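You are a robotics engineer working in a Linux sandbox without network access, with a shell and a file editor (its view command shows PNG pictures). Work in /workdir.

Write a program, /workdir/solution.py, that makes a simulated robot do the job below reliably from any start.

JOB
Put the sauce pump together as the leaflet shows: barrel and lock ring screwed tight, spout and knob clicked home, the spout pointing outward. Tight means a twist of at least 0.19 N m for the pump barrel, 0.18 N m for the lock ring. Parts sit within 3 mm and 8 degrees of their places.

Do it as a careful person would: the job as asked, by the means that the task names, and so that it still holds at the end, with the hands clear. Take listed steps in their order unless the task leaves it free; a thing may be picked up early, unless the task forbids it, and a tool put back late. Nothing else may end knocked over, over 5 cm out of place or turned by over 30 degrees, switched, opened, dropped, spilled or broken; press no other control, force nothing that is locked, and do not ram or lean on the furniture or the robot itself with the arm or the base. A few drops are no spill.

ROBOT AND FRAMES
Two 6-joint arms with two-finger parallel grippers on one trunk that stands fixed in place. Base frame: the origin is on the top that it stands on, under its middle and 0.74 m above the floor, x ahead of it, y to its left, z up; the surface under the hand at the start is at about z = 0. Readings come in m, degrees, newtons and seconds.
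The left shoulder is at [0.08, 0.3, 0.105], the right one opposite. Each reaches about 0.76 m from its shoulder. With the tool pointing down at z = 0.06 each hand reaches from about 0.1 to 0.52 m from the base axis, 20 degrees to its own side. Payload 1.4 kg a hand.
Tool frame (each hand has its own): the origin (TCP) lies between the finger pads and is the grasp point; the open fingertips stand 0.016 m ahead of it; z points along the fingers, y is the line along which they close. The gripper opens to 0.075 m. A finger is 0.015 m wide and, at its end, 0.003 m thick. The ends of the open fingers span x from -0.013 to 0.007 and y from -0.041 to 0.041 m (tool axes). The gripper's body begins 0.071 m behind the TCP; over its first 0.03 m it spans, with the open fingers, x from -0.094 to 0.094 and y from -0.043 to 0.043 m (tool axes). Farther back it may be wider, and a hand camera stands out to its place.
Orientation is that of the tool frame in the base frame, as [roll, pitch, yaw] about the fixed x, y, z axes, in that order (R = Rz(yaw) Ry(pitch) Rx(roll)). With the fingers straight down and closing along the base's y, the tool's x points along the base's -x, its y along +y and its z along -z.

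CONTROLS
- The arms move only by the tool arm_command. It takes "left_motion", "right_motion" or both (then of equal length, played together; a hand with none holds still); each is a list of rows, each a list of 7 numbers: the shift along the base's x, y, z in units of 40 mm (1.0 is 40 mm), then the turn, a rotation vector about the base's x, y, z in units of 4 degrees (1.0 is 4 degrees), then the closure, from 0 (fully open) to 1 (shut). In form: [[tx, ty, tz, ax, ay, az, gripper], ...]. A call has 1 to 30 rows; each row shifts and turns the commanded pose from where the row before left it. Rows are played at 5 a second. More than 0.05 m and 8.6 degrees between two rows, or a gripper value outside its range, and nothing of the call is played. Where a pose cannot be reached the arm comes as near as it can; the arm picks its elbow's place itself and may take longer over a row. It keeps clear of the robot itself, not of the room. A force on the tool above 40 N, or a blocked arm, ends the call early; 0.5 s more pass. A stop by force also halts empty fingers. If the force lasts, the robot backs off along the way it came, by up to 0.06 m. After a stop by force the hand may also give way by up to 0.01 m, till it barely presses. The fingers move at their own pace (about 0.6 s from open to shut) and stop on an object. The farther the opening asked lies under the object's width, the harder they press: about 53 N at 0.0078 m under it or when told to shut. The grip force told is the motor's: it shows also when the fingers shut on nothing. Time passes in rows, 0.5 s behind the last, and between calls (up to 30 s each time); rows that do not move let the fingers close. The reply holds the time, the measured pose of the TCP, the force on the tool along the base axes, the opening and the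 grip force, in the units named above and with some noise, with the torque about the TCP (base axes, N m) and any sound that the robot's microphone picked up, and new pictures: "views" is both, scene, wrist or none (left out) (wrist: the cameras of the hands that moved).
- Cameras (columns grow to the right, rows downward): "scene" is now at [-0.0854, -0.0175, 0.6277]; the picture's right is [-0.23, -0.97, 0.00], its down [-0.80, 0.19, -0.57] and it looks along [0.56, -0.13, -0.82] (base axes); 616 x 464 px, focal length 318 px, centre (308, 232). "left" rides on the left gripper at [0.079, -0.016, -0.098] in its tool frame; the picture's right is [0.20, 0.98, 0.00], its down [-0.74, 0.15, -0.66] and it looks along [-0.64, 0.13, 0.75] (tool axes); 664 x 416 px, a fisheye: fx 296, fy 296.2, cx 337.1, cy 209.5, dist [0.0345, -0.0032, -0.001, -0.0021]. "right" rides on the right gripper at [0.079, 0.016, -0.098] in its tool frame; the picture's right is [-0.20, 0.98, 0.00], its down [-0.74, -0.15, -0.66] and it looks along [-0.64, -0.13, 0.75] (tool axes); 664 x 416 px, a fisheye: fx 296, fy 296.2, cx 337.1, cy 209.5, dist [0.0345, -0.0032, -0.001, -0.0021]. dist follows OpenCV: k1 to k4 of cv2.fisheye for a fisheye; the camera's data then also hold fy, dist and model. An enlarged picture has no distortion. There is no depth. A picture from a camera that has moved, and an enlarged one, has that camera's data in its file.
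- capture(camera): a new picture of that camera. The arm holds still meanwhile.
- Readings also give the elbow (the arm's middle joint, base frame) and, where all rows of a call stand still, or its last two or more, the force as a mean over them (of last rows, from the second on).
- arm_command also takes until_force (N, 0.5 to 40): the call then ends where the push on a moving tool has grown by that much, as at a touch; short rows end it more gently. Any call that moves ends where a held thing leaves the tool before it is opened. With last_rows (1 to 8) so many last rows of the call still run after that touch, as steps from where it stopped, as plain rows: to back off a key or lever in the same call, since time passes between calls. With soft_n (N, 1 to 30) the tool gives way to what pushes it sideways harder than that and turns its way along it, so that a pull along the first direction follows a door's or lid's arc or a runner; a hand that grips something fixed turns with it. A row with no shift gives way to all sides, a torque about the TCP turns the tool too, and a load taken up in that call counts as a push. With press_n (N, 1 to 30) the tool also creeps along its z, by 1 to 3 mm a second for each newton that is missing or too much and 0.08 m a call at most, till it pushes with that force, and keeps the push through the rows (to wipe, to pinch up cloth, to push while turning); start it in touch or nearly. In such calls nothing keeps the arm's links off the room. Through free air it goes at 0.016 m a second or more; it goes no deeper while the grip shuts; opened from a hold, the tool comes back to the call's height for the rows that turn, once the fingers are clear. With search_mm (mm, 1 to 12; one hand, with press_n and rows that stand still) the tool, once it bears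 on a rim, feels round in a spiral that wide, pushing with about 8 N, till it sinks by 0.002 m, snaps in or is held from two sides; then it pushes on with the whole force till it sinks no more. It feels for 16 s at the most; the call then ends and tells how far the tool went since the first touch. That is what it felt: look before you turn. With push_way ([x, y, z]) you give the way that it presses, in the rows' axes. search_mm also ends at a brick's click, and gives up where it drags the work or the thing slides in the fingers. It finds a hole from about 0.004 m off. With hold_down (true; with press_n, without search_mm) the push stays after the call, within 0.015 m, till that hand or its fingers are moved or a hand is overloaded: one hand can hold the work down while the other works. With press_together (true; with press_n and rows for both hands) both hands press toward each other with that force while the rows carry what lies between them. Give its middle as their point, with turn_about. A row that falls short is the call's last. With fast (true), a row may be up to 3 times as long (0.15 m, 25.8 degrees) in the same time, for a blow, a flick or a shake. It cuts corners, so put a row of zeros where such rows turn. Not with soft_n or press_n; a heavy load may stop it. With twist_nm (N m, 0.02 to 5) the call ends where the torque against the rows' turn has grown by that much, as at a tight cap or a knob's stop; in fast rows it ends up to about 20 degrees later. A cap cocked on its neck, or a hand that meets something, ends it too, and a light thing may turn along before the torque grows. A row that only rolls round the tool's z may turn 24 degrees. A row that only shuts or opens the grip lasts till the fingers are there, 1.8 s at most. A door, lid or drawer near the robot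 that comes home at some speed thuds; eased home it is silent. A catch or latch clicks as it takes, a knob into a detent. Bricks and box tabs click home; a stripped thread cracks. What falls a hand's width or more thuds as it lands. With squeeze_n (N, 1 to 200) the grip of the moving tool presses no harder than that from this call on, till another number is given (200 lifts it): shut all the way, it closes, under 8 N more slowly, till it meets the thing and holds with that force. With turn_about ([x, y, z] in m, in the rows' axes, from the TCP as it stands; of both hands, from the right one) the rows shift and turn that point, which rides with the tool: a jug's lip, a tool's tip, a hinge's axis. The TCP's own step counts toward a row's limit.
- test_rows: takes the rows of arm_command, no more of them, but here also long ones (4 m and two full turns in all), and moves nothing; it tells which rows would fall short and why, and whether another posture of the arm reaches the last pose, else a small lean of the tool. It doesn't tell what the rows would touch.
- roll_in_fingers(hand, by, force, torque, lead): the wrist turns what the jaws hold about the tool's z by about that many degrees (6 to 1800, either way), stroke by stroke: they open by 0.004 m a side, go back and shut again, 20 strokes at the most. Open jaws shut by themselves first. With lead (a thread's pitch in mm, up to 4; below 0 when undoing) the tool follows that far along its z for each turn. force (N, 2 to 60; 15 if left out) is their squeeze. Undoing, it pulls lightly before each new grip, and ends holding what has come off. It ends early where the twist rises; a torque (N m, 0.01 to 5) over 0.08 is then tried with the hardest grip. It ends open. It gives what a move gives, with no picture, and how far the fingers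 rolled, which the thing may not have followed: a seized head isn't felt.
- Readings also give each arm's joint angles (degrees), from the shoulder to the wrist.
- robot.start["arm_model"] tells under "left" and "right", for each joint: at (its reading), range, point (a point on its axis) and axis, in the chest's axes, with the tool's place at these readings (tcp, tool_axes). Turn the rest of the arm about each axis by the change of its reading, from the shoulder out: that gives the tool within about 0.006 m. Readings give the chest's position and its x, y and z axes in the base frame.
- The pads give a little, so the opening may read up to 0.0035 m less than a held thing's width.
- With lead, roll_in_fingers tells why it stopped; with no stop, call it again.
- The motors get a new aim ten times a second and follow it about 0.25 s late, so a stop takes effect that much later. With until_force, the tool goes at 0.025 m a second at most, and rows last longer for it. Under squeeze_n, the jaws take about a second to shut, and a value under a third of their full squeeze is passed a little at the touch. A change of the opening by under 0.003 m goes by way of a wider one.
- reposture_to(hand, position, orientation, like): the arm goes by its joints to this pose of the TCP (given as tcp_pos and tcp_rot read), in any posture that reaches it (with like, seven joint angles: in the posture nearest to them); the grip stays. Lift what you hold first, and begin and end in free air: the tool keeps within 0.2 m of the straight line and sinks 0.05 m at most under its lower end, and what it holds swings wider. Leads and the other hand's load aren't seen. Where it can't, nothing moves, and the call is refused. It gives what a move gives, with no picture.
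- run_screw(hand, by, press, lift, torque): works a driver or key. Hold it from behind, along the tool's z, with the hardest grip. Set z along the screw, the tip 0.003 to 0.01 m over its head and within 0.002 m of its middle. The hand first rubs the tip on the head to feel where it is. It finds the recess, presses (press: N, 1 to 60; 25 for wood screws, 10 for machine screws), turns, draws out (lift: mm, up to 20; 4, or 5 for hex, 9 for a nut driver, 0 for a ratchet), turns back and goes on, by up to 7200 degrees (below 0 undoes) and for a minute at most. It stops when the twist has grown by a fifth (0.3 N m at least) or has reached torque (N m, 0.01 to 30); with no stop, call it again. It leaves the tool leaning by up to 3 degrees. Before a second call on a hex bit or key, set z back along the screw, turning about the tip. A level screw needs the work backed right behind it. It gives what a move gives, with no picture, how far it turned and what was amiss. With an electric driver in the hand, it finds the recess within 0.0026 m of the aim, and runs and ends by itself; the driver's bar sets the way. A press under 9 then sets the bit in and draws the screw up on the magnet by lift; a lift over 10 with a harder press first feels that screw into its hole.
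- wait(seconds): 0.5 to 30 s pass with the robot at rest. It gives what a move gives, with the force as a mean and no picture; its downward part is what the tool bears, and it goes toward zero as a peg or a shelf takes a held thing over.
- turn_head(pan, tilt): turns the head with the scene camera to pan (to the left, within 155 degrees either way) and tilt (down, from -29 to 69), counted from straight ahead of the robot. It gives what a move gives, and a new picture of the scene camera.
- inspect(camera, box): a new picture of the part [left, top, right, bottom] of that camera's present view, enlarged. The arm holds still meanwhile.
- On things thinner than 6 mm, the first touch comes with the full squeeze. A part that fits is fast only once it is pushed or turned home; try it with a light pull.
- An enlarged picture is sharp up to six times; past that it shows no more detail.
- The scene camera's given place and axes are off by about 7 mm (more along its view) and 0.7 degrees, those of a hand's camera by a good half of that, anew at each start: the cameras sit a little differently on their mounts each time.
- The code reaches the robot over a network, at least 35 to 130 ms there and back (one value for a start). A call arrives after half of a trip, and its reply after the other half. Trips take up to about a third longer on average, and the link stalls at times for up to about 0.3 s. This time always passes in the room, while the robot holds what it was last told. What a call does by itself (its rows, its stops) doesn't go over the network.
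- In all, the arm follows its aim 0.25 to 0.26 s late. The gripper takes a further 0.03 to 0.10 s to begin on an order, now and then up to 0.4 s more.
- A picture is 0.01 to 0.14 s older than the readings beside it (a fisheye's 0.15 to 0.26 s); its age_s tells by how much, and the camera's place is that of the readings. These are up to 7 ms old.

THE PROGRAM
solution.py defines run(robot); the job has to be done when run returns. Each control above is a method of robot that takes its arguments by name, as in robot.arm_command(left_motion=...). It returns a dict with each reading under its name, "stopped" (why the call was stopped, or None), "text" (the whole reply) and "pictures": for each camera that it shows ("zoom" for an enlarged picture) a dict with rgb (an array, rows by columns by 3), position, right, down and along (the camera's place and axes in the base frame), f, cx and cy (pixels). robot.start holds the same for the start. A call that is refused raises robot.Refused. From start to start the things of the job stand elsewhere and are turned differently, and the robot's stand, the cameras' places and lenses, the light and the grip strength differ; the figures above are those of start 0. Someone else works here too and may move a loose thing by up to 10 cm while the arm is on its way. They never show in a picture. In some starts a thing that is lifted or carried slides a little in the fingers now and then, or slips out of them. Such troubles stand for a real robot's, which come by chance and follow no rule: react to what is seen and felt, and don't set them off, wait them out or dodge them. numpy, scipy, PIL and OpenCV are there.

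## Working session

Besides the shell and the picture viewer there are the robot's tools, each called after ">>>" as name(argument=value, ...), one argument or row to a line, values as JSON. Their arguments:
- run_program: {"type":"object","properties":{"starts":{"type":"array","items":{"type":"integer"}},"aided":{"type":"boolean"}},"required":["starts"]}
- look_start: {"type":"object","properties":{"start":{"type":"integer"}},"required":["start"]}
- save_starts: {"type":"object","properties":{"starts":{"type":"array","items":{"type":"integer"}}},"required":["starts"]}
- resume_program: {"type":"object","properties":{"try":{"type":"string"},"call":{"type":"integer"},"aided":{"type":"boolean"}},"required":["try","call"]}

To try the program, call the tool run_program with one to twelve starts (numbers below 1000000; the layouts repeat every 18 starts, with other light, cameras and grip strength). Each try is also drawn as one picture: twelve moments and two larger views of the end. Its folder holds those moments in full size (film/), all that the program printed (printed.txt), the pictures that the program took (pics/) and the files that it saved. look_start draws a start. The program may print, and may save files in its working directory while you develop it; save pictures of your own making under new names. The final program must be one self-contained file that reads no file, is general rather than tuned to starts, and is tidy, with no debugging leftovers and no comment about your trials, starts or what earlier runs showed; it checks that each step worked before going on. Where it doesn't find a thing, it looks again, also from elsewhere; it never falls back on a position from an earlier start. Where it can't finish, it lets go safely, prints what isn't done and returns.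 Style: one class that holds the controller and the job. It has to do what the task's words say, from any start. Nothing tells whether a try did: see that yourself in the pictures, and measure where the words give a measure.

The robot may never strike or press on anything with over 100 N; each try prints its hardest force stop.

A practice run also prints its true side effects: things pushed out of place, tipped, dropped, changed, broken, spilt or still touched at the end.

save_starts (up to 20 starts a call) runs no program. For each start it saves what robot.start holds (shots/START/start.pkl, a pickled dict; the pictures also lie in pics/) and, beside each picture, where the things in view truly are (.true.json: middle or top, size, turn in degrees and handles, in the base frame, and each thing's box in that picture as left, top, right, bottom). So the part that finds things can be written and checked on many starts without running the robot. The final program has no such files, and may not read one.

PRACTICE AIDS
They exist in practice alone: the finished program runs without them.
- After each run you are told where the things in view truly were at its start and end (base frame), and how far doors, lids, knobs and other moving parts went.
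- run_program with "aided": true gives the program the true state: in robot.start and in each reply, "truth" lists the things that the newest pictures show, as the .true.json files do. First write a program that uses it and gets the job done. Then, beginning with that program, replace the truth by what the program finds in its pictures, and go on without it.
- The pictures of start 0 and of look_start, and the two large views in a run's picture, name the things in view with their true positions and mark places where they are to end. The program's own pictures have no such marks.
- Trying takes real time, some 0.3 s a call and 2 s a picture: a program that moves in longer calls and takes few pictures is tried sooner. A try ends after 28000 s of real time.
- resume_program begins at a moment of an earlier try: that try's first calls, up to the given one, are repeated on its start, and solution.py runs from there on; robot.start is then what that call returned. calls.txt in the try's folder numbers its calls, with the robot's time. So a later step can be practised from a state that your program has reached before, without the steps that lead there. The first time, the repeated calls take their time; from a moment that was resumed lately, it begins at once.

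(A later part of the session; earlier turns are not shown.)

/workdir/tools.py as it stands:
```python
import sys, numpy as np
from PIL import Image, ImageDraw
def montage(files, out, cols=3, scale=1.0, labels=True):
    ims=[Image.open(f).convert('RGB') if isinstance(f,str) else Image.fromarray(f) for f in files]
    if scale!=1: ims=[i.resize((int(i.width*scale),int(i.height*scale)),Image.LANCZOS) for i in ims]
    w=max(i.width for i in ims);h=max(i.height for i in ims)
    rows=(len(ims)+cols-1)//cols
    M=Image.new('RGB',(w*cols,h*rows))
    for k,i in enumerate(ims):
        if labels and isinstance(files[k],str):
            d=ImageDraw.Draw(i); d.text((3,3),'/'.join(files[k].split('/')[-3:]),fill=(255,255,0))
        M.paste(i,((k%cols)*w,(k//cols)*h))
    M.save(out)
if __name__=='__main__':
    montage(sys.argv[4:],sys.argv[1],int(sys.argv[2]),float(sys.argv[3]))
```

```bash
cd /workdir; cat runs/$(ls runs | tail -1)/printed.txt | cut -c1-260 | head -110
```

```text
/workdir/runs/003_start0 3.13.15 (main, Aug  5 2026, 12:25:43) [GCC 15.3.0] ['.link', 'solution.py', 'printed.txt', 'pics']
[{'name': 'valve foot', 'centre': [0.172, 0.018, 0.022], 'size': [0.112, 0.056, 0.044], 'yaw': -99.0, 'tilt': 0, 'foot_top_z': [0.0, 0.044]}, {'name': 'large ball', 'centre': [0.241, -0.008, 0.01], 'size': [0.019, 0.019, 0.019], 'yaw': -103.0, 'tilt': 0, 'foot
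[0. 0. 0.] 0.34 t 0.8 err [0.1 0.1 0. ] rot [179.8, 0.4, 179.7] F [0.1, 0.4, -0.6] q [0.2, 24.9, 0.0, 72.7, 81.9, 89.8, 0.6] None
clock: 0.8
left_tcp_pos: [0.3981, 0.2977, 0.1305]
left_tcp_rot: [-179.8, 0.0, -179.9]
left_force: [-0.7, -0.9, -0.2]
left_mean force: [-0.12, -0.01, -0.03]
left_moment: [0.02, 0.0, -0.01]
left_width: 0.0751
left_grasp_force: 0.0
left_joint angles: [0.3, 24.9, 0.0, 72.8, 82.2, 89.8, 0.3]
left_elbow: [0.1915, 0.3013, 0.3423]
right_tcp_pos: [0.4001, -0.2973, 0.1306]
right_tcp_rot: [179.8, 0.4, 179.7]
right_force: [0.1, 0.4, -0.6]
right_mean force: [0.08, 0.04, -0.38]
right_moment: [0.0, -0.02, 0.02]
right_width: 0.0751
right_grasp_force: 0.1
right_joint angles: [0.2, 24.9, 0.0, 72.7, 81.9, 89.8, 0.6]
right_elbow: [0.1937, -0.2997, 0.345]
right joints allow a turn about the tool's z of: [120.0, -120.0]
chest position: [-0.0001, 0.0002, 0.1049]
chest axes: [[1.0, 0.0, 0.0], [0.0, 1.0, 0.0], [0.0, 0.0, 1.0]]
head pan, tilt: [-13.2, 55.2]
[0. 0. 0.] 0.45 t 2.0 err [0.1 0.1 0. ] rot [179.8, 0.4, 179.7] F [-0.3, 0.6, 0.2] q [0.2, 24.9, 0.0, 72.7, 81.9, 89.8, 0.6] None
[1. 0. 0.] 0.34 t 2.8 err [0.6 0.7 0.1] rot [179.7, 0.5, 179.7] F [-1.3, -0.4, -2.6] q [0.4, 25.2, 0.0, 72.3, 82.0, 89.8, 0.6] None
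[1. 0. 0.] 0.33 t 3.7 err [0.4 0.5 0.2] rot [179.7, 0.5, 179.7] F [-2.7, -0.1, -0.5] q [0.3, 25.5, 0.0, 71.9, 82.1, 89.8, 0.6] None
[1. 0. 0.] 0.39 t 4.5 err [ 0.2 -0.2 -0.8] rot [179.8, 0.5, 179.6] F [-2.8, -0.3, -0.9] q [0.2, 25.7, 0.0, 71.7, 82.1, 89.8, 0.5] None
[1. 0. 0.] 0.40 t 5.3 err [0.8 0.3 0.5] rot [179.7, 0.6, 179.7] F [-2.3, -0.1, -0.7] q [0.3, 26.0, 0.0, 71.0, 82.4, 89.8, 0.6] None
[1. 0. 0.] 0.54 t 6.2 err [0.4 0.3 0.5] rot [179.7, 0.6, 179.7] F [-3.3, -0.1, -0.9] q [0.3, 26.2, 0.0, 70.7, 82.5, 89.8, 0.6] None
[1. 0. 0.] 0.32 t 7.0 err [-0.4  0.4 -0.2] rot [179.7, 0.5, 179.7] F [-1.1, 0.3, -1.4] q [0.3, 26.3, 0.0, 70.8, 82.4, 89.8, 0.6] None
[-1.  0.  0.] 0.35 t 7.8 err [ 0.2  0.6 -0.3] rot [179.7, 0.5, 179.7] F [3.0, 0.0, 1.2] q [0.3, 26.2, 0.0, 70.9, 82.4, 89.8, 0.6] None
[-1.  0.  0.] 0.35 t 8.6 err [ 1.2  0.6 -0.4] rot [179.7, 0.5, 179.7] F [1.2, 0.0, 0.2] q [0.3, 26.3, 0.0, 70.9, 82.4, 89.8, 0.6] None
[-1.  0.  0.] 0.35 t 9.4 err [-0.3  0.3 -0.9] rot [179.8, 0.2, 179.7] F [2.1, -0.7, 0.8] q [0.3, 25.9, 0.0, 71.6, 82.3, 89.8, 0.6] None
[-1.  0.  0.] 0.35 t 10.3 err [0.3 0.3 0. ] rot [179.8, 0.3, 179.7] F [2.1, 0.3, 0.4] q [0.3, 25.7, 0.0, 71.6, 82.4, 89.8, 0.6] None
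[-1.  0.  0.] 0.32 t 11.1 err [ 0.  -0.2 -0.5] rot [179.8, 0.2, 179.6] F [2.2, -0.8, 0.9] q [0.2, 25.4, 0.0, 72.2, 82.2, 89.8, 0.6] None
[-1.  0.  0.] 0.57 t 11.9 err [-0.5  0.1  0.4] rot [179.8, 0.2, 179.7] F [3.1, -0.6, 0.9] q [0.3, 25.1, 0.0, 72.5, 82.2, 89.8, 0.6] None
[-1.  0.  0.] 0.34 t 12.7 err [-1.  -0.5  0. ] rot [179.8, 0.2, 179.6] F [2.6, 0.2, 0.6] q [0.2, 24.7, 0.0, 73.2, 82.0, 89.8, 0.6] None
[-1.  0.  0.] 0.39 t 13.6 err [-1.5  0.2 -0.2] rot [179.8, 0.2, 179.7] F [3.1, -0.5, 1.6] q [0.3, 24.3, 0.0, 73.8, 81.8, 89.8, 0.6] None
[0. 1. 0.] 0.33 t 14.4 err [-1.2 -0.1  0.3] rot [179.8, 0.3, 179.8] F [-1.2, 0.3, -1.7] q [0.4, 24.3, 0.0, 73.6, 81.8, 89.8, 0.6] None
[0. 1. 0.] 0.34 t 15.2 err [-0.2  0.3  0.4] rot [179.7, 0.4, 179.8] F [-1.9, 0.2, -1.4] q [0.6, 24.5, 0.0, 73.3, 81.8, 89.8, 0.8] None
[0. 1. 0.] 0.34 t 16.1 err [0.1 0.4 0.8] rot [179.7, 0.5, 179.8] F [0.4, -0.6, 0.2] q [0.8, 24.4, 0.0, 73.3, 81.8, 89.7, 1.0] None
[0. 1. 0.] 0.32 t 16.9 err [-0.5  0.5  0.5] rot [179.7, 0.4, 179.8] F [1.4, -0.6, 0.2] q [0.9, 24.4, 0.0, 73.4, 81.8, 89.7, 1.1] None
[0. 1. 0.] 0.99 t 17.8 err [-1.6  0.  -0.1] rot [179.7, 0.2, 179.8] F [-0.8, 0.0, -0.3] q [1.0, 24.3, 0.0, 73.7, 81.8, 89.7, 1.2] None
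[0. 1. 0.] 0.40 t 18.6 err [-1.2 -0.4  0. ] rot [179.7, 0.3, 179.8] F [-2.1, -0.1, -1.7] q [1.1, 24.4, 0.0, 73.6, 81.8, 89.7, 1.3] None
[ 0. -1.  0.] 0.36 t 19.4 err [-0.7  0.4 -0.4] rot [179.7, 0.4, 179.8] F [0.2, -0.5, 1.1] q [1.1, 24.4, 0.0, 73.7, 81.6, 89.7, 1.3] None
[ 0. -1.  0.] 0.34 t 20.3 err [-0.4  0.3 -0.3] rot [179.7, 0.4, 179.7] F [-2.8, 0.3, -1.4] q [0.9, 24.4, 0.0, 73.6, 81.7, 89.7, 1.2] None
[ 0. -1.  0.] 0.42 t 21.1 err [-0.8  0.8 -0.2] rot [179.7, 0.4, 179.6] F [1.5, 0.3, 0.6] q [0.8, 24.4, 0.0, 73.6, 81.6, 89.7, 1.2] None
[ 0. -1.  0.] 0.32 t 21.9 err [-1.2  1.3 -0.6] rot [179.7, 0.3, 179.6] F [0.6, 0.2, 0.5] q [0.7, 24.3, 0.0, 73.7, 81.6, 89.7, 1.1] None
[ 0. -1.  0.] 0.42 t 22.8 err [-1.   1.6 -0.9] rot [179.7, 0.3, 179.6] F [-0.2, 0.7, 0.2] q [0.6, 24.4, 0.0, 73.7, 81.6, 89.7, 1.0] None
[ 0. -1.  0.] 0.54 t 23.6 err [-0.9  1.5 -0.8] rot [179.7, 0.3, 179.6] F [-0.4, 0.5, 0.0] q [0.4, 24.4, 0.0, 73.7, 81.6, 89.8, 0.9] None
[ 0. -1.  0.] 0.31 t 24.4 err [-0.9  0.8 -0.8] rot [179.8, 0.3, 179.6] F [1.2, -0.5, 0.8] q [0.2, 24.3, 0.0, 73.8, 81.6, 89.8, 0.6] None
[ 0. -1.  0.] 0.34 t 25.2 err [-0.9  1.8 -0.8] rot [179.8, 0.3, 179.6] F [1.0, -0.5, 0.6] q [0.2, 24.4, 0.0, 73.8, 81.6, 89.8, 0.6] None
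[0. 0. 1.] 0.33 t 26.1 err [-1.3  1.1 -1.4] rot [179.8, 0.2, 179.5] F [-0.3, 1.5, -1.1] q [0.1, 24.3, 0.0, 73.8, 81.7, 89.8, 0.5] None
[0. 0. 1.] 0.35 t 26.9 err [-1.7  0.3 -1.6] rot [179.8, 0.3, 179.5] F [-0.4, -0.2, -0.2] q [0.0, 24.2, 0.0, 73.7, 81.8, 89.8, 0.5] None
[0. 0. 1.] 0.35 t 27.7 err [-0.4  0.4 -0.3] rot [179.8, 0.6, 179.5] F [-1.9, 0.6, -1.0] q [0.0, 24.3, 0.0, 73.0, 82.1, 89.8, 0.5] None
[0. 0. 1.] 0.36 t 28.5 err [-0.1 -0.2  0.8] rot [179.8, 0.6, 179.5] F [-2.9, 0.5, -0.6] q [-0.1, 24.4, 0.0, 72.4, 82.6, 89.8, 0.4] None
[0. 0. 1.] 0.52 t 29.4 err [ 0.  -0.2 -0.2] rot [179.8, 0.6, 179.5] F [-2.3, 0.3, -1.5] q [-0.1, 24.4, 0.0, 72.4, 82.6, 89.8, 0.4] None
[0. 0. 1.] 0.33 t 30.2 err [ 0.4 -0.6 -0.1] rot [179.8, 0.6, 179.5] F [-2.3, 0.2, -0.2] q [-0.1, 24.5, 0.0, 72.0, 82.9, 89.8, 0.3] None
[ 0.  0. -1.] 0.39 t 31.0 err [ 0.5 -0.7  0.9] rot [179.8, 0.6, 179.5] F [-1.7, 0.5, -1.1] q [-0.1, 24.5, 0.0, 72.0, 82.9, 89.8, 0.3] None
[ 0.  0. -1.] 0.32 t 31.8 err [-0.6  0.2 -0.1] rot [179.8, 0.4, 179.6] F [2.4, 0.4, 0.3] q [0.0, 24.5, 0.0, 72.5, 82.6, 89.8, 0.3] None
[ 0.  0. -1.] 0.32 t 32.6 err [-1.1  0.  -0.5] rot [179.8, 0.3, 179.6] F [2.2, 0.3, 0.9] q [0.0, 24.5, 0.0, 72.9, 82.4, 89.8, 0.3] None
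[ 0.  0. -1.] 0.32 t 33.4 err [-0.8 -0.2 -0.1] rot [179.8, 0.3, 179.6] F [4.3, 0.3, 0.5] q [-0.1, 24.4, 0.0, 73.0, 82.3, 89.8, 0.3] None
[ 0.  0. -1.] 0.31 t 34.3 err [-1.4  0.1 -0.7] rot [179.8, 0.2, 179.6] F [3.1, -0.2, 0.5] q [-0.1, 24.4, 0.0, 73.5, 82.0, 89.8, 0.3] None
[ 0.  0. -1.] 0.55 t 35.1 err [-0.9 -0.4 -0.8] rot [179.8, 0.2, 179.6] F [1.8, -0.1, 1.8] q [-0.1, 24.4, 0.0, 73.7, 81.7, 89.8, 0.3] None
[ 0.  0. -1.] 0.34 t 35.9 err [-0.7 -0.5 -0.5] rot [179.8, 0.3, 179.6] F [1.8, -0.1, 0.6] q [-0.1, 24.4, 0.0, 73.9, 81.4, 89.8, 0.3] None
[ 0.  0. -1.] 0.34 t 36.7 err [-0.8 -0.5  0.5] rot [179.8, 0.3, 179.6] F [0.9, 2.1, 0.2] q [-0.1, 24.4, 0.0, 73.9, 81.4, 89.8, 0.3] None
[-100.    0.    0.] 0.56 t 38.2 err [-2.2 -0.6  0.4] rot [179.8, 0.1, 179.6] F [1.9, 0.3, 1.3] q [-0.2, 1.6, 0.0, 102.1, 76.3, 89.8, 0.2] None
[0. 0. 0.] 0.32 t 39.0 err [-2.4 -0.6  0.5] rot [179.8, 0.1, 179.6] F [1.7, -0.3, 0.7] q [-0.2, 1.6, 0.0, 102.1, 76.3, 89.8, 0.2] None
[0. 0. 0.] 0.55 t 40.6 err [-2.4 -0.6  0.4] rot [179.8, 0.1, 179.6] F [1.8, 0.8, 1.8] q [-0.2, 1.6, 0.0, 102.1, 76.3, 89.8, 0.2] None
[  0.   0. -50.] 0.70 t 42.0 err [-2.4 -1.1  0.9] rot [179.8, 0.5, 179.6] F [0.1, -0.5, 1.4] q [-0.3, 2.2, 0.0, 112.7, 64.6, 89.8, 0.1] None
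[0. 0. 0.] 0.32 t 42.9 err [-2.7 -1.3  0.9] rot [179.8, 0.4, 179.6] F [-0.7, 0.1, 0.6] q [-0.4, 2.2, 0.0, 112.7, 64.7, 89.8, 0.0] None
[0. 0. 0.] 0.68 t 44.5 err [-2.7 -1.3  0.9] rot [179.8, 0.4, 179.6] F [0.2, 1.1, 1.2] q [-0.4, 2.2, 0.0, 112.7, 64.7, 89.8, 0.0] None
[ 0.  0. 50.] 0.55 t 45.9 err [-1.5 -0.8  0.6] rot [179.8, 0.4, 179.7] F [-0.2, 0.3, -0.4] q [-0.2, 1.5, 0.0, 102.1, 76.1, 89.8, 0.1] None
[0. 0. 0.] 0.50 t 46.8 err [-1.3 -0.8  0.7] rot [179.8, 0.4, 179.7] F [-0.4, 0.2, -0.7] q [-0.2, 1.5, 0.0, 102.1, 76.1, 89.8, 0.1] None
[0. 0. 0.] 0.56 t 48.4 err [-1.3 -0.8  0.7] rot [179.8, 0.4, 179.7] F [0.3, 0.1, -0.4] q [-0.2, 1.5, 0.0, 102.1, 76.1, 89.8, 0.1] None
[100.   0.   0.] 0.62 t 49.8 err [ 0.  -1.5  1.2] rot [179.8, 0.6, 179.7] F [-4.6, -0.3, -2.1] q [-0.3, 24.2, 0.0, 73.9, 81.2, 89.8, 0.0] None
[0. 0. 0.] 0.35 t 50.6 err [ 0.5 -1.2  1. ] rot [179.8, 0.7, 179.7] F [-1.7, -0.7, -1.0] q [-0.2, 24.3, 0.0, 73.8, 81.2, 89.8, 0.0] None
[0. 0. 0.] 0.51 t 52.2 err [ 0.5 -1.2  1. ] rot [179.8, 0.7, 179.7] F [-2.1, 0.3, -1.3] q [-0.2, 24.3, 0.0, 73.8, 81.2, 89.8, 0.0] None
wait t 55.9 err [ 0.5 -1.2  1. ] rot [179.8, 0.7, 179.7] F [-1.7, -0.7, -0.8] q [-0.2, 24.3, 0.0, 73.8, 81.2, 89.8, 0.0] None
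clock: 55.9
left_tcp_pos: [0.3982, 0.2978, 0.1305]
left_tcp_rot: [-179.8, 0.0, -179.9]
left_force: [0.6, 0.3, -0.4]
left_mean force: [-0.04, 0.01, -0.05]
left_moment: [0.04, 0.02, 0.0]
left_width: 0.0751
left_grasp_force: 0.0
left_joint angles: [0.2, 24.9, 0.0, 72.8, 82.2, 89.8, 0.3]
left_elbow: [0.1915, 0.3013, 0.3423]
right_tcp_pos: [0.3985, -0.3006, 0.1296]
right_tcp_rot: [179.8, 0.7, 179.7]
right_force: [-1.7, -0.7, -0.8]
right_mean force: [-1.68, -0.01, -0.75]
right_moment: [0.01, -0.04, 0.0]
right_width: 0.0751
right_grasp_force: 0.1
right_joint angles: [-0.2, 24.3, 0.0, 73.8, 81.2, 89.8, 0.0]
right_elbow: [0.1892, -0.3026, 0.3468]
chest position: [-0.0001, 0.0002, 0.1049]
chest axes: [[1.0, 0.0, 0.0], [0.0, 1.0, 0.0], [0.0, 0.0, 1.0]]
head pan, tilt: [-13.2, 55.2]
right hand would fall short: row 4, 5, 6, 7, 8, 9, 10 (row 4: joint 4 at its end (1 is at the shoulder); short by 0.012 m and 0.0 degrees; no clear posture reaches the last pose from here; it does with the tool turned by [0.0, -15.0, 0.0] degrees about the bas
taken
dict_keys(['stopped', 'text', 'taken', 'truth', 'pictures'])
[{'name': 'valve foot', 'centre': [0.172, 0.018, 0.022], 'size': [0.112, 0.056, 0.044], 'yaw': -99.0, 'tilt': 0, 'foot_top_z': [0.0, 0.044]}]
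clock: 57.4
left_tcp_pos: [0.3982, 0.2978, 0.1305]
```

```bash
cd /workdir; mkdir -p dev; python3 -c "
import cv2,scipy,numpy,PIL;print(cv2.__version__,scipy.__version__,numpy.__version__,PIL.__version__)
import importlib
for m in ['matplotlib','torch','sklearn','skimage','numba','mujoco']:
    print(m, importlib.util.find_spec(m) is not None)"
cat > dev/base.py <<'EOF'
import numpy as np, pickle, cv2
from scipy.spatial.transform import Rotation as Rot
np.set_printoptions(precision=4, suppress=True, linewidth=200)
SIDE={'left':1,'right':-1}
def rx(a): c,s=np.cos(a),np.sin(a); return np.array([[1,0,0],[0,c,-s],[0,s,c]])
def ry(a): c,s=np.cos(a),np.sin(a); return np.array([[c,0,s],[0,1,0],[-s,0,c]])
def rz(a): c,s=np.cos(a),np.sin(a); return np.array([[c,-s,0],[s,c,0],[0,0,1]])
def pose(R,p):
    T=np.eye(4);T[:3,:3]=R;T[:3,3]=p;return T
def inv(T): return pose(T[:3,:3].T,-T[:3,:3].T@T[:3,3])
def rv(R): return Rot.from_matrix(R).as_rotvec()
def vr(v): return Rot.from_rotvec(v).as_matrix()
DOWN=np.diag([-1.,1,-1])
def tool(yaw,tilt=0): return rz(np.radians(yaw))@ry(-np.radians(tilt))@DOWN
L1=0.264;L2=np.hypot(0.245,0.06);B2=np.arctan2(0.06,0.245);L3=0.074;WR=np.array([-0.044,0,-0.1663])
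def fk(hand,a,frames=False):
    T=pose(rz(a[0]),[0.06,0.3*SIDE[hand],0.105]);F=[T]
    T=T@pose(ry(a[1]),[0.02,0,0]);F.append(T)
    T=T@pose(ry(a[2]),[0,0,L1]);F.append(T)
    T=T@pose(ry(a[3]),[-0.06,0,0.245]);F.append(T)
    T=T@pose(rx(a[4]),[0,0,L3]);F.append(T)
    T=T@pose(rz(a[5]),[0,0,0]);F.append(T)
    T=T@pose(np.eye(3),-WR)
    return (T,F) if frames else T
def ik(hand,T):
    R=T[:3,:3];W=T[:3,3]+R@WR-np.array([0.06,0.3*SIDE[hand],0.105])
    a0=np.arctan2(W[1],W[0]);M=rz(-a0)@R
    a4=-np.arcsin(np.clip(M[1,2],-1,1));ph=np.arctan2(M[0,2],M[2,2])%(2*np.pi)
    N=rx(-a4)@ry(-ph)@M;a5=np.arctan2(N[1,0],N[0,0])
    r=np.hypot(W[0],W[1])-0.02-L3*np.sin(ph);z=W[2]-L3*np.cos(ph)
    c=(r*r+z*z-L1*L1-L2*L2)/(2*L1*L2)
    if abs(c)>1:return None
    e=np.arccos(c);a1=np.arctan2(r,z)-np.arctan2(L2*np.sin(e),L1+L2*np.cos(e))
    a2=e+B2
    return np.array([a0,a1,a2,ph-a1-a2,a4,a5])
def margin(hand,T):
    a=ik(hand,T)
    if a is None: return -99
    d=np.degrees(a);lo=np.array([-148,-88,20,-88,-88,-118]);hi=np.array([148,118,175,88,88,118])
    return min((d-lo).min(),(hi-d).min())
class Base:
    def __init__(s,robot):
        s.r=robot;s.last=robot.start;s.g={h:1-s.last[h+'_width']/0.075 for h in SIDE};s.g={h:float(np.clip(v,0,1)) for h,v in s.g.items()};s.log=[];s.n=0
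    def T(s,h): return pose(Rot.from_euler('xyz',s.last[h+'_tcp_rot'],degrees=True).as_matrix(),s.last[h+'_tcp_pos'])
    def call(s,name,tag='',**k):
        r=getattr(s.r,name)(**k)
        if 'clock' in r: s.last=r
        s.log.append(dict(name=name,tag=tag,args=k,reply=r,state={a:b for a,b in s.last.items() if a not in('pictures','text')}))
        return r
    def save(s): pickle.dump(dict(start=s.r.start,log=s.log),open('log.pkl','wb'))
    def rows(s,h,path,step=0.035,turn=7.5):
        rows=[];A=s.T(h)
        for B in path:
            d=B[:3,3]-A[:3,3];w=np.degrees(rv(B[:3,:3]@A[:3,:3].T))
            n=max(1,int(np.ceil(max(np.linalg.norm(d)/step,np.linalg.norm(w)/turn))))
            rows+=[list(d/n/0.04)+list(w/n/4)+[s.g[h]]]*n;A=B
        return rows
    def go(s,h,*path,step=0.035,**k):
        rows=s.rows(h,path,step)
        for i in range(0,len(rows),30): r=s.call('arm_command',**{h+'_motion':rows[i:i+30]},**k)
        if r['stopped']: print('STOP',r['stopped'])
        return r
    def joints(s,h,T):
        a=ik(h,s.T(h));b=ik(h,T);n=max(1,int(np.degrees(np.abs(b-a).max())/5))
        return s.go(h,*[fk(h,a+(b-a)*t) for t in np.linspace(0,1,n+1)[1:]],step=0.045)
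    def grip(s,h,w,**k):
        s.g[h]=float(np.clip(1-w/0.075,0,1));return s.call('arm_command',**{h+'_motion':[[0]*6+[s.g[h]]]},**k)
    def cap(s,c,tag=''): return s.call('capture',tag,camera=c)['pictures'][c]
    def zoom(s,c,box,tag=''): return s.call('inspect',tag,camera=c,box=[int(round(b)) for b in box])['pictures']['zoom']
def camT(p): return pose(np.array([p['right'],p['down'],p['along']]).T,p['position'])
def proj(p,X,T=None):
    T=camT(p) if T is None else T
    c=(np.asarray(X)-T[:3,3])@T[:3,:3];x=c[...,0]/c[...,2];y=c[...,1]/c[...,2]
    if 'dist' in p:
        r=np.hypot(c[...,0],c[...,1])+1e-12;t=np.arctan2(r,c[...,2]);k=p['dist'];t2=t*t
        d=t*(1+t2*(k[0]+t2*(k[1]+t2*(k[2]+t2*k[3]))));x=c[...,0]/r*d;y=c[...,1]/r*d
    return np.stack([p['cx']+p['f']*x,p['cy']+p.get('fy',p['f'])*y],-1)
def rays(p,uv):
    uv=np.asarray(uv,float);x=(uv[...,0]-p['cx'])/p['f'];y=(uv[...,1]-p['cy'])/p.get('fy',p['f'])
    if 'dist' in p:
        d=np.hypot(x,y)+1e-12;t=d.copy();k=p['dist']
        for _ in range(8): t2=t*t;t=d/(1+t2*(k[0]+t2*(k[1]+t2*(k[2]+t2*k[3]))))
        return np.stack([x/d*np.sin(t),y/d*np.sin(t),np.cos(t)],-1)
    v=np.stack([x,y,np.ones_like(x)],-1);return v/np.linalg.norm(v,axis=-1,keepdims=True)
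def onplane(p,uv,z=0,T=None):
    T=camT(p) if T is None else T
    d=rays(p,uv)@T[:3,:3].T;return T[:3,3]+d*((z-T[2,3])/d[...,2])[...,None]
EOF
python3 - <<'EOF'
import sys;sys.path.insert(0,'dev')
from base import *
s=pickle.load(open('shots/0/start.pkl','rb'))
print(s['pictures']['left'].keys())
for h in SIDE:
    T=pose(Rot.from_euler('xyz',s[h+'_tcp_rot'],degrees=True).as_matrix(),s[h+'_tcp_pos'])
    a=ik(h,T);print(np.degrees(a),s['arm_model'][h]['at'],np.abs(fk(h,a)-T).max())
    print(inv(T)@camT(s['pictures'][h]))
for s in range(1,6):
    s=pickle.load(open(f'shots/{s}/start.pkl','rb'))
    for h in SIDE:
        T=pose(Rot.from_euler('xyz',s[h+'_tcp_rot'],degrees=True).as_matrix(),s[h+'_tcp_pos'])
        p=s['pictures'][h];C=inv(T)@camT(p);print(h,C[:3,3],C[:3,2],p['f'],p['fy'],p['cx'],p['cy'],p['dist'],p['rgb'].shape)
for tilt in (0,15,30,45,60):
    print('tilt',tilt,[ (r,round(max([z for z in np.arange(0,0.6,0.005) if margin('right',pose(tool(0,tilt),[0.06+r,-0.3,z]))>0],default=-1),3)) for r in (0.08,0.15,0.2,0.25,0.3,0.35,0.4,0.45,0.5)])
EOF
```

```text
4.12.0 1.16.1 2.3.5 12.3.0
matplotlib False
torch False
sklearn False
skimage False
numba False
mujoco True
dict_keys(['position', 'right', 'down', 'along', 'f', 'cx', 'cy', 'fy', 'dist', 'model', 'age_s', 'rgb'])
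[-0.2313 24.9217 72.8357 82.2415  0.2    -0.3313] [0.25, 24.92, 0.0, 72.83, 82.24, 89.81, 0.32] 1.1102230246251565e-16
[[ 0.2022 -0.7377 -0.6442  0.0796]
 [ 0.9793  0.1526  0.1326 -0.0166]
 [ 0.0006 -0.6577  0.7532 -0.0978]
 [ 0.      0.      0.      1.    ]]
[ 0.2687 24.9875 72.6489 81.9616 -0.196   0.5687] [0.23, 24.94, 0.0, 72.74, 81.89, 89.76, 0.55] 1.8821749714348357e-16
[[-0.2033 -0.7373 -0.644   0.0787]
 [ 0.9791 -0.1536 -0.1334  0.0152]
 [-0.0006 -0.6578  0.7532 -0.0972]
 [ 0.      0.      0.      1.    ]]
left [ 0.0784 -0.0156 -0.0973] [-0.6451  0.1331  0.7524] 296.0 296.2 337.1 209.5 [ 0.0345 -0.0032 -0.001  -0.0021] (416, 664, 3)
right [ 0.0791  0.0171 -0.0975] [-0.644  -0.1339  0.7533] 296.0 296.2 337.1 209.5 [ 0.0345 -0.0032 -0.001  -0.0021] (416, 664, 3)
left [ 0.0786 -0.0159 -0.0978] [-0.6425  0.1352  0.7542] 296.0 296.2 337.1 209.5 [ 0.0345 -0.0032 -0.001  -0.0021] (416, 664, 3)
right [ 0.0794  0.016  -0.0973] [-0.642  -0.1325  0.7552] 296.0 296.2 337.1 209.5 [ 0.0345 -0.0032 -0.001  -0.0021] (416, 664, 3)
left [ 0.0783 -0.0166 -0.0978] [-0.6431  0.133   0.7542] 296.0 296.2 337.1 209.5 [ 0.0345 -0.0032 -0.001  -0.0021] (416, 664, 3)
right [ 0.0781  0.0168 -0.0975] [-0.6428 -0.1336  0.7543] 296.0 296.2 337.1 209.5 [ 0.0345 -0.0032 -0.001  -0.0021] (416, 664, 3)
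left [ 0.0787 -0.017  -0.0979] [-0.6429  0.1334  0.7542] 296.0 296.2 337.1 209.5 [ 0.0345 -0.0032 -0.001  -0.0021] (416, 664, 3)
right [ 0.0784  0.0154 -0.0974] [-0.644  -0.1318  0.7536] 296.0 296.2 337.1 209.5 [ 0.0345 -0.0032 -0.001  -0.0021] (416, 664, 3)
left [ 0.0787 -0.0156 -0.0975] [-0.6446  0.1322  0.7531] 296.0 296.2 337.1 209.5 [ 0.0345 -0.0032 -0.001  -0.0021] (416, 664, 3)
right [ 0.0792  0.0168 -0.0974] [-0.644  -0.1345  0.7532] 296.0 296.2 337.1 209.5 [ 0.0345 -0.0032 -0.001  -0.0021] (416, 664, 3)
tilt 0 [(0.08, np.float64(0.135)), (0.15, np.float64(0.165)), (0.2, np.float64(0.175)), (0.25, np.float64(0.175)), (0.3, np.float64(0.165)), (0.35, np.float64(0.145)), (0.4, np.float64(0.11)), (0.45, np.float64(0.05)), (0.5, -1)]
tilt 15 [(0.08, np.float64(0.16)), (0.15, np.float64(0.21)), (0.2, np.float64(0.23)), (0.25, np.float64(0.235)), (0.3, np.float64(0.235)), (0.35, np.float64(0.22)), (0.4, np.float64(0.2)), (0.45, np.float64(0.16)), (0.5, np.float64(0.09))]
tilt 30 [(0.08, np.float64(0.2)), (0.15, np.float64(0.265)), (0.2, np.float64(0.29)), (0.25, np.float64(0.3)), (0.3, np.float64(0.305)), (0.35, np.float64(0.3)), (0.4, np.float64(0.28)), (0.45, np.float64(0.25)), (0.5, np.float64(0.2))]
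tilt 45 [(0.08, -1), (0.15, np.float64(0.33)), (0.2, np.float64(0.36)), (0.25, np.float64(0.37)), (0.3, np.float64(0.375)), (0.35, np.float64(0.37)), (0.4, np.float64(0.355)), (0.45, np.float64(0.325)), (0.5, np.float64(0.29))]
tilt 60 [(0.08, -1), (0.15, np.float64(0.41)), (0.2, np.float64(0.435)), (0.25, np.float64(0.445)), (0.3, np.float64(0.445)), (0.35, np.float64(0.44)), (0.4, np.float64(0.42)), (0.45, np.float64(0.4)), (0.5, np.float64(0.37))]
```

```bash
cd /workdir; cat > solution.py <<'EOF'
import sys; sys.path.insert(0,'/workdir/dev')
from base import *
import time
def run(robot):
    b=Base(robot)
    park={h:fk(h,np.radians([SIDE[h]*85,-10,85,80,0,0])) for h in SIDE}
    for h in SIDE:
        T=b.T(h); b.go(h,pose(tool(0,20),T[:3,3]+[-0.03,0,0.09])); b.joints(h,park[h])
    p=b.call('turn_head','scene',pan=0,tilt=60)['pictures']['scene']
    t=time.time()
    for x in (0.13,0.3,0.47):
        for y in (0.3,0.1,-0.1,-0.3):
            uv=proj(p,[[x+a,y+c,0] for a in(-.1,.1) for c in (-.11,.11)])
            b.zoom('scene',[*uv.min(0),*uv.max(0)],'tile')
    print('tiles',time.time()-t)
    rng=np.random.default_rng(0)
    for h in ('right','left'):
        s=SIDE[h]
        b.joints(h,pose(tool(0,20),[0.3,0.3*s,0.22]))
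        for i in range(24):
            while True:
                r=rng.uniform(0.15,0.42);az=-s*rng.uniform(5,70);x=0.06+r*np.cos(np.radians(az));y=0.3*s+r*np.sin(np.radians(az))
                R=tool(az+rng.choice([0,0,-45,45,-80,80]),0); tl=rng.choice([0,0,15,25]); 
                R=rz(np.radians(az))@ry(-np.radians(tl))@rz(-np.radians(az))@R
                T=pose(R,[x,y,rng.uniform(0.15,0.2)])
                if margin(h,T)>2 and x<0.42 and x>0.15 and np.hypot(x-0.40,y+0.13)>0.15: break
            cur=b.T(h)
            b.joints(h,T)
            b.call('arm_command',**{h+'_motion':[[0]*7]})
            t=time.time();b.cap(h,'cal')
        print(time.time()-t)
        b.joints(h,pose(tool(0,20),[0.3,0.3*s,0.22]));b.joints(h,park[h])
    b.save()
EOF
```

```text
(no output)
```

>>> run_program(
  starts=[0],
  aided=true,
)

```text
start 0: the program ran to its end; ended at 239 s after 167 calls; force stops 0; side effects: none; picture: runs/004_start0/film.png
truly, at the start (base frame, m): valve foot middle [0.172, 0.018, 0.022], turned -99.0 degrees; large ball middle [0.241, -0.008, 0.01], turned -103.0 degrees; small ball middle [0.322, -0.217, 0.007], turned 2.0 degrees; return spring middle [0.173, -0.191, 0.018], turned -171.0 degrees; plunger middle [0.254, -0.063, 0.05], turned -151.0 degrees; lid gasket middle [0.319, 0.005, 0.004], turned 174.0 degrees; pump lid middle [0.426, 0.031, 0.007], turned -89.0 degrees; portion collar middle [0.406, -0.236, 0.005], turned -87.0 degrees; portion collar middle [0.352, -0.323, 0.005], turned 129.0 degrees; pump barrel middle [0.283, 0.142, 0.05], turned 43.0 degrees; spout tube middle [0.403, -0.129, 0.068], turned 6.0 degrees; lock ring middle [0.521, -0.269, 0.009], turned 26.0 degrees; plunger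 knob middle [0.273, -0.35, 0.012], turned 17.0 degrees; jet strainer middle [0.391, -0.453, 0.016], turned 90.0 degrees; jet strainer middle [0.347, -0.453, 0.016], turned 90.0 degrees; jet strainer middle [0.303, -0.453, 0.016], turned 90.0 degrees
truly, at the end (base frame, m): valve foot middle [0.172, 0.018, 0.022], turned -99.0 degrees; large ball middle [0.241, -0.008, 0.01], turned -103.0 degrees; small ball middle [0.322, -0.217, 0.007], turned 2.0 degrees; return spring middle [0.173, -0.191, 0.018], turned -171.0 degrees; plunger middle [0.254, -0.063, 0.05], turned -151.0 degrees; lid gasket middle [0.319, 0.005, 0.004], turned 174.0 degrees; pump lid middle [0.426, 0.031, 0.007], turned -89.0 degrees; portion collar middle [0.406, -0.236, 0.005], turned -87.0 degrees; portion collar middle [0.352, -0.323, 0.005], turned 129.0 degrees; pump barrel middle [0.283, 0.142, 0.05], turned 43.0 degrees; spout tube middle [0.403, -0.129, 0.068], turned 6.0 degrees; lock ring middle [0.521, -0.269, 0.009], turned 26.0 degrees; plunger knob middle [0.273, -0.35, 0.012], turned 17.0 degrees; jet strainer middle [0.259, -0.497, 0.016], turned 90.0 degrees; jet strainer middle [0.259, -0.453, 0.016], turned 90.0 degrees; jet strainer middle [0.303, -0.497, 0.016], turned 90.0 degrees
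tiles 5.214309453964233
1.08194899559021
0.8709926605224609
```

```bash
cd /workdir; ls runs/004_start0/pics/*.png | head -20 | tr '\n' ' '; cd runs/004_start0/pics; python3 /workdir/tools.py /workdir/tmp/a.png 4 0.75 001_scene.png 00[2-9]_zoom.png 01[0-3]_zoom.png; python3 /workdir/tools.py /workdir/tmp/b.png 3 0.9 $(ls *_right.png | sed -n 2,7p) $(ls *_left.png | sed -n 2,7p)
```

```text
runs/004_start0/pics/000_left.png runs/004_start0/pics/000_right.png runs/004_start0/pics/000_scene.png runs/004_start0/pics/007_scene.png runs/004_start0/pics/008_zoom.png runs/004_start0/pics/009_zoom.png runs/004_start0/pics/010_zoom.png runs/004_start0/pics/011_zoom.png runs/004_start0/pics/012_zoom.png runs/004_start0/pics/013_zoom.png runs/004_start0/pics/014_zoom.png runs/004_start0/pics/015_zoom.png runs/004_start0/pics/016_zoom.png runs/004_start0/pics/017_zoom.png runs/004_start0/pics/018_zoom.png runs/004_start0/pics/019_zoom.png runs/004_start0/pics/025_right.png runs/004_start0/pics/028_right.png runs/004_start0/pics/032_right.png runs/004_start0/pics/036_right.png Traceback (most recent call last):
  File "/workdir/tools.py", line 15, in <module>
    montage(sys.argv[4:],sys.argv[1],int(sys.argv[2]),float(sys.argv[3]))
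    ~~~~~~~^^^^^^^^^^^^^^^^^^^^^^^^^^^^^^^^^^^^^^^^^^^^^^^^^^^^^^^^^^^^^^
  File "/workdir/tools.py", line 4, in montage
    ims=[Image.open(f).convert('RGB') if isinstance(f,str) else Image.fromarray(f) for f in files]
         ~~~~~~~~~~^^^
    fp = builtins.open(filename, "rb")
FileNotFoundError: [Errno 2] No such file or directory: '001_scene.png'
```

View /workdir/tmp/a.png

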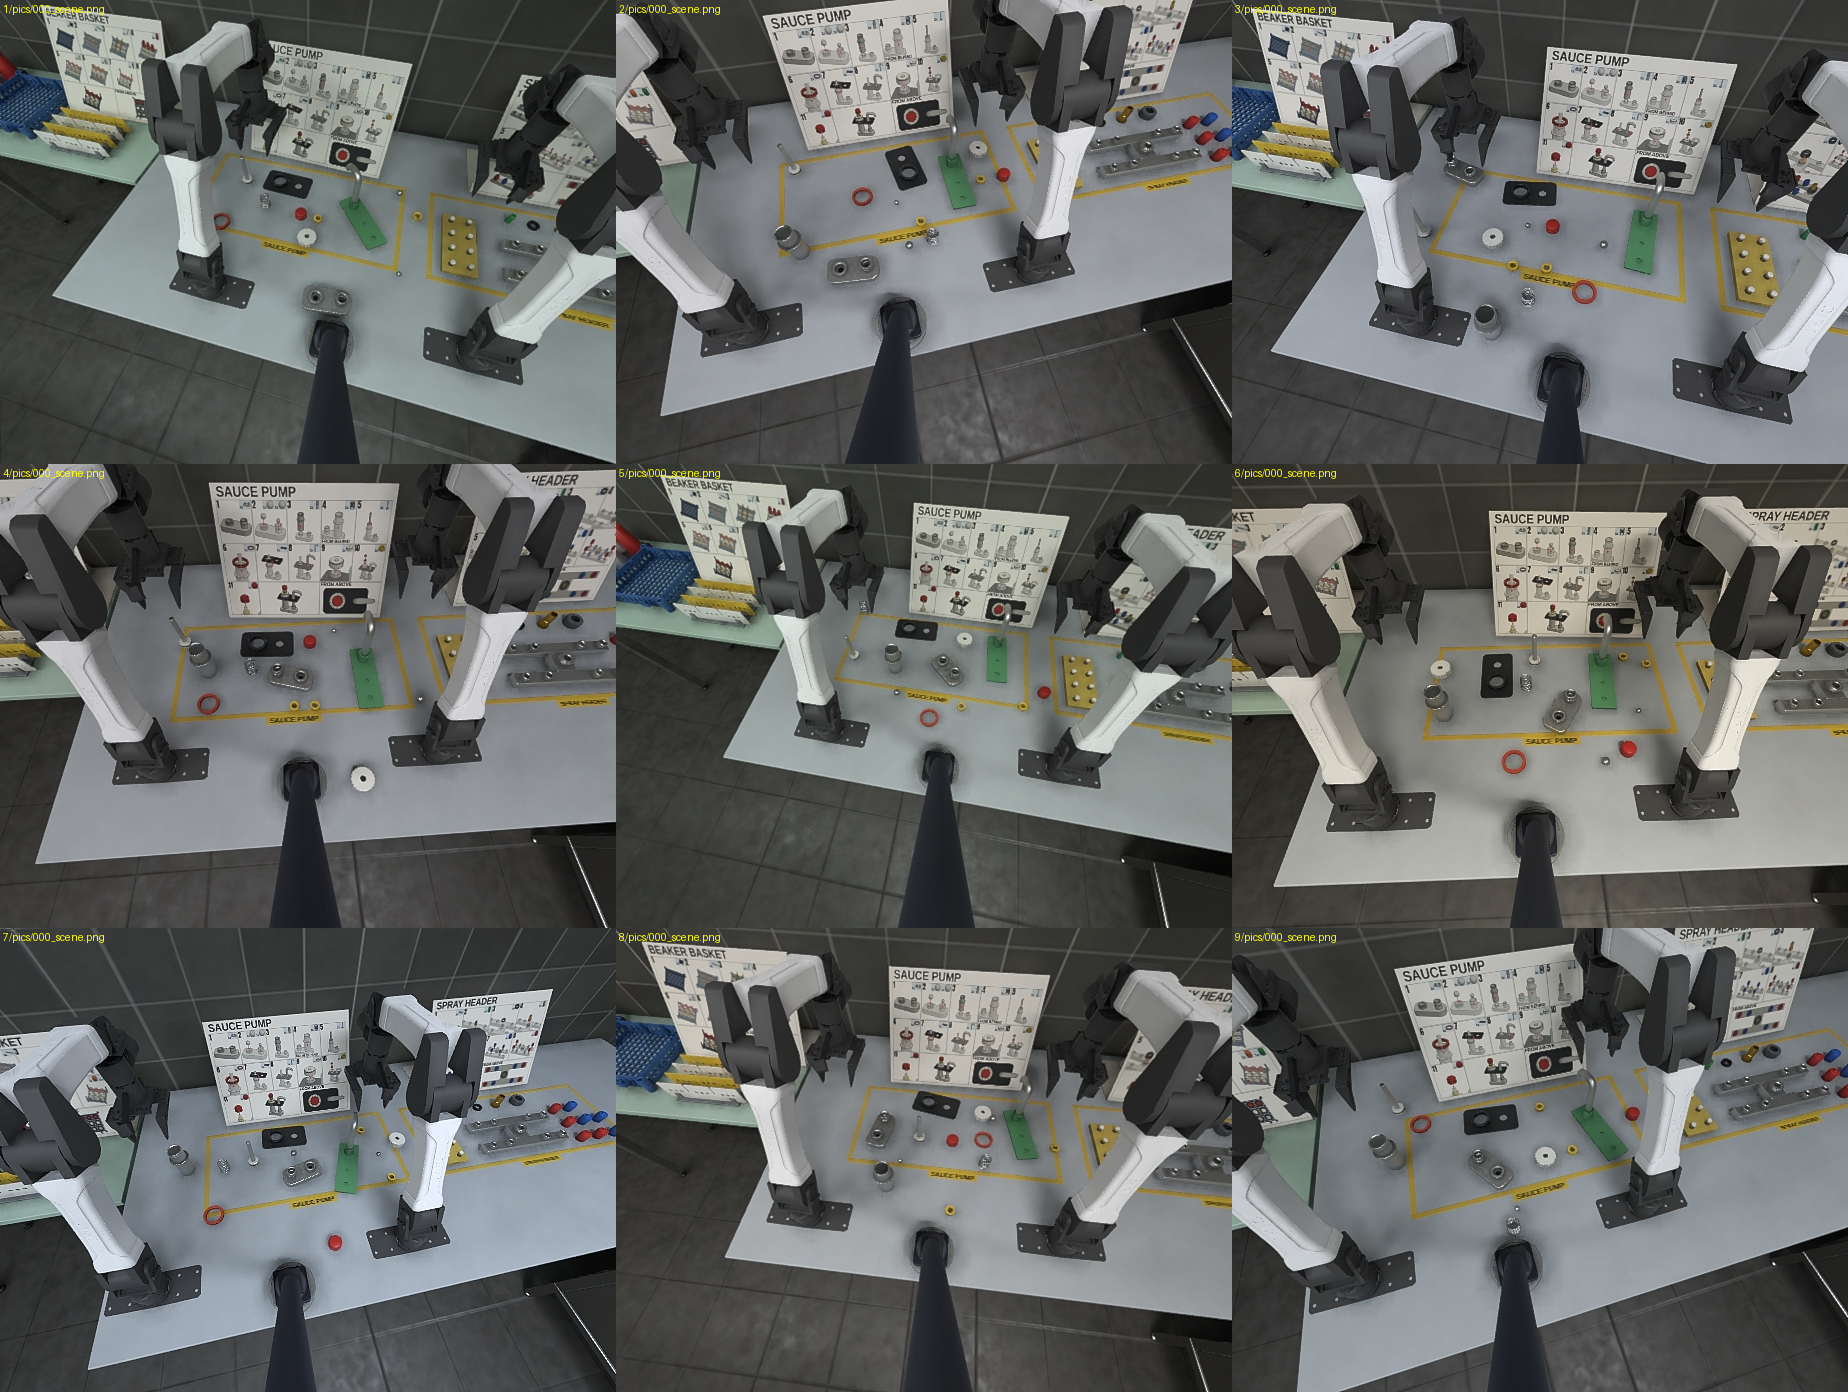

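View /workdir/tmp/b.png

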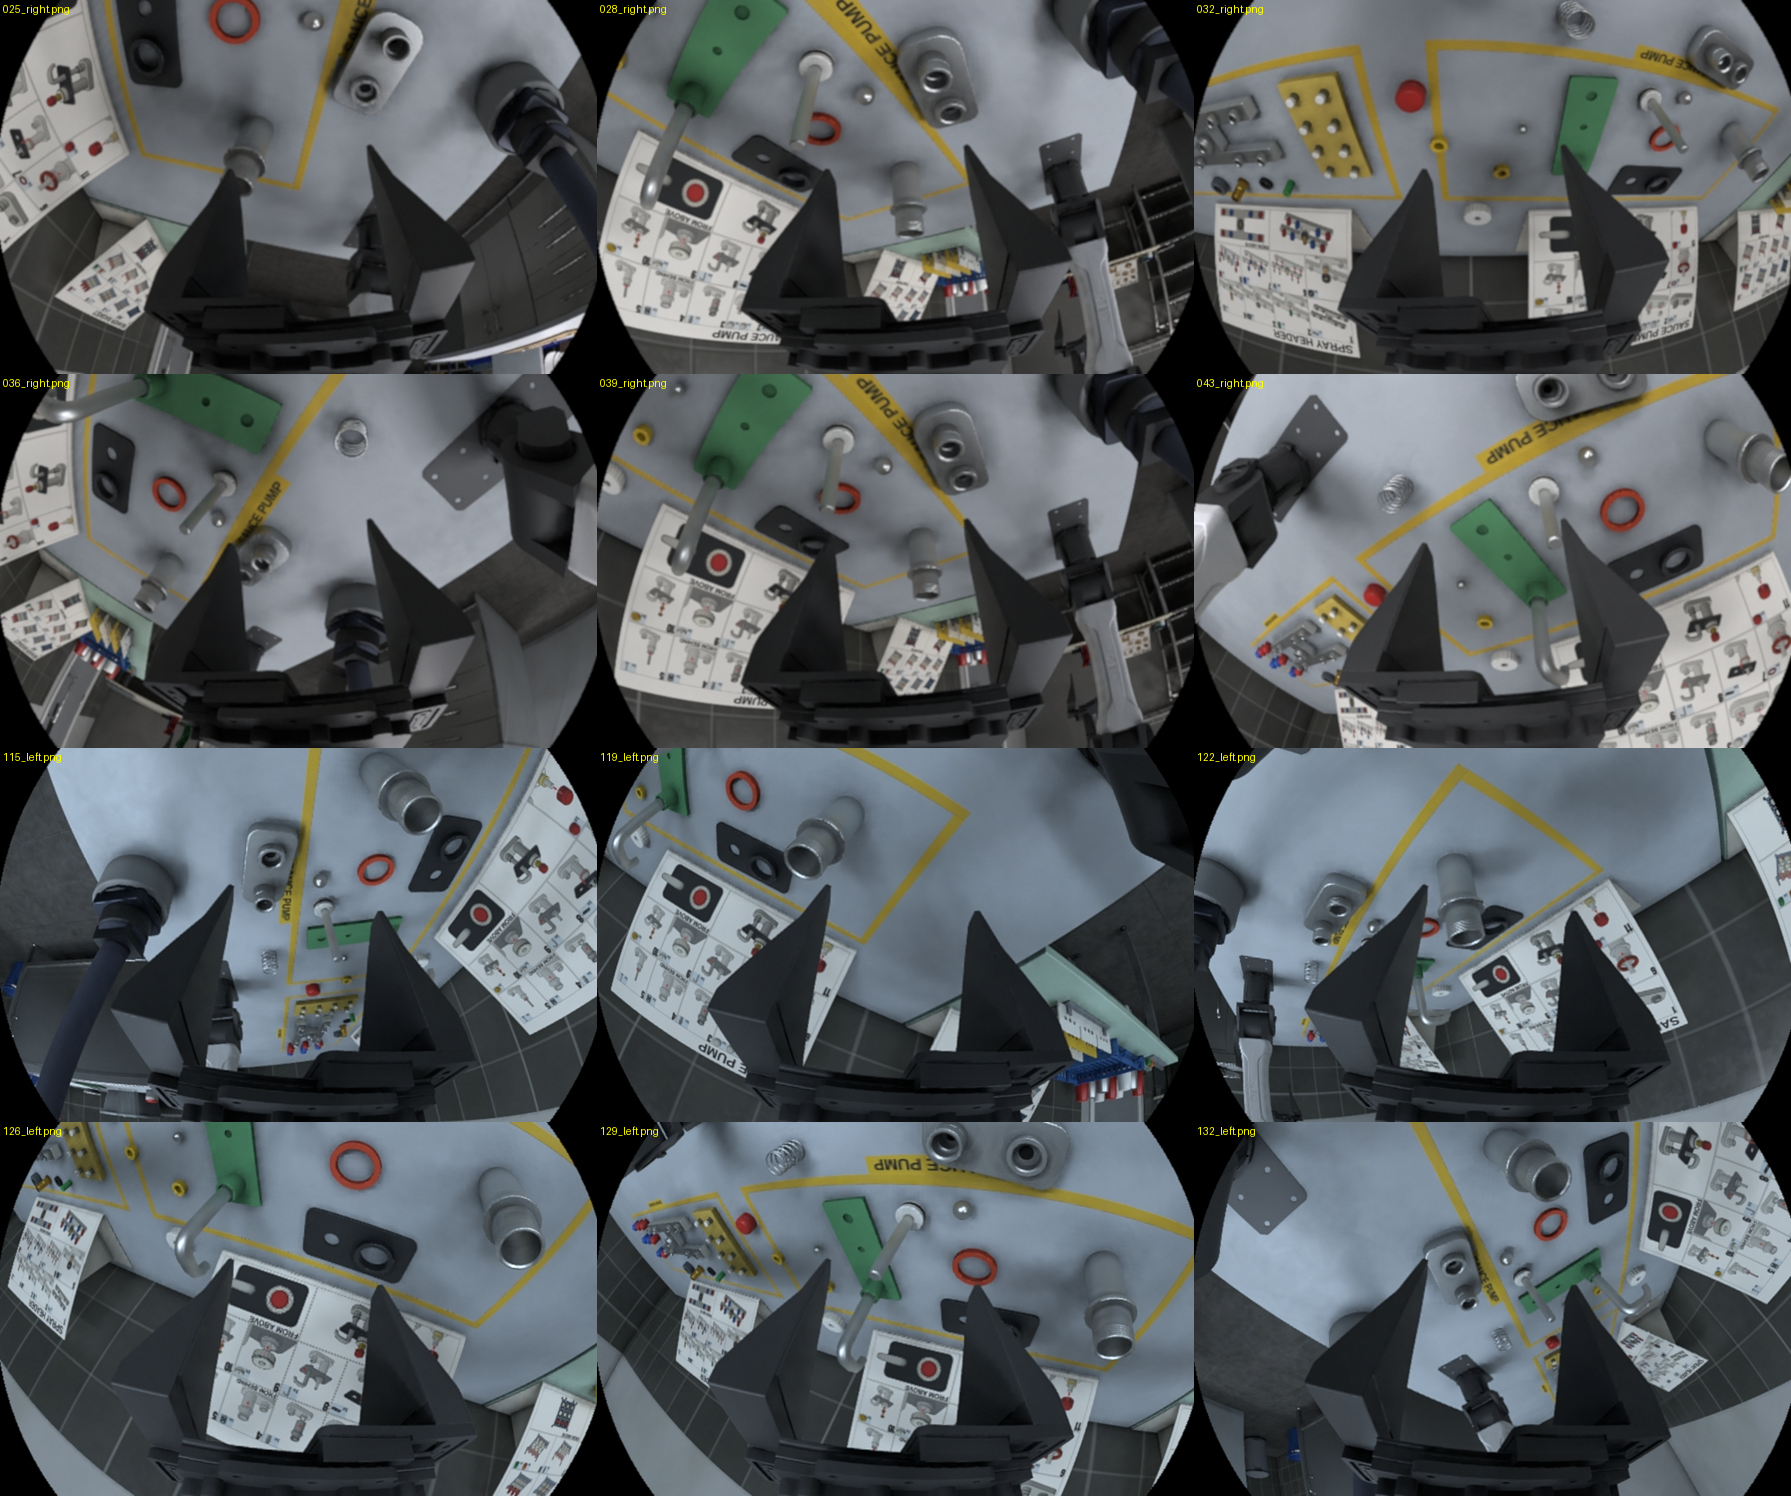

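```bash
cd /workdir/runs/004_start0/pics; rm /workdir/tmp/a.png; python3 /workdir/tools.py /workdir/tmp/a.png 4 0.7  00[89]_zoom.png 01[0-9]_zoom.png 007_scene.png
```

```text
(no output)
```

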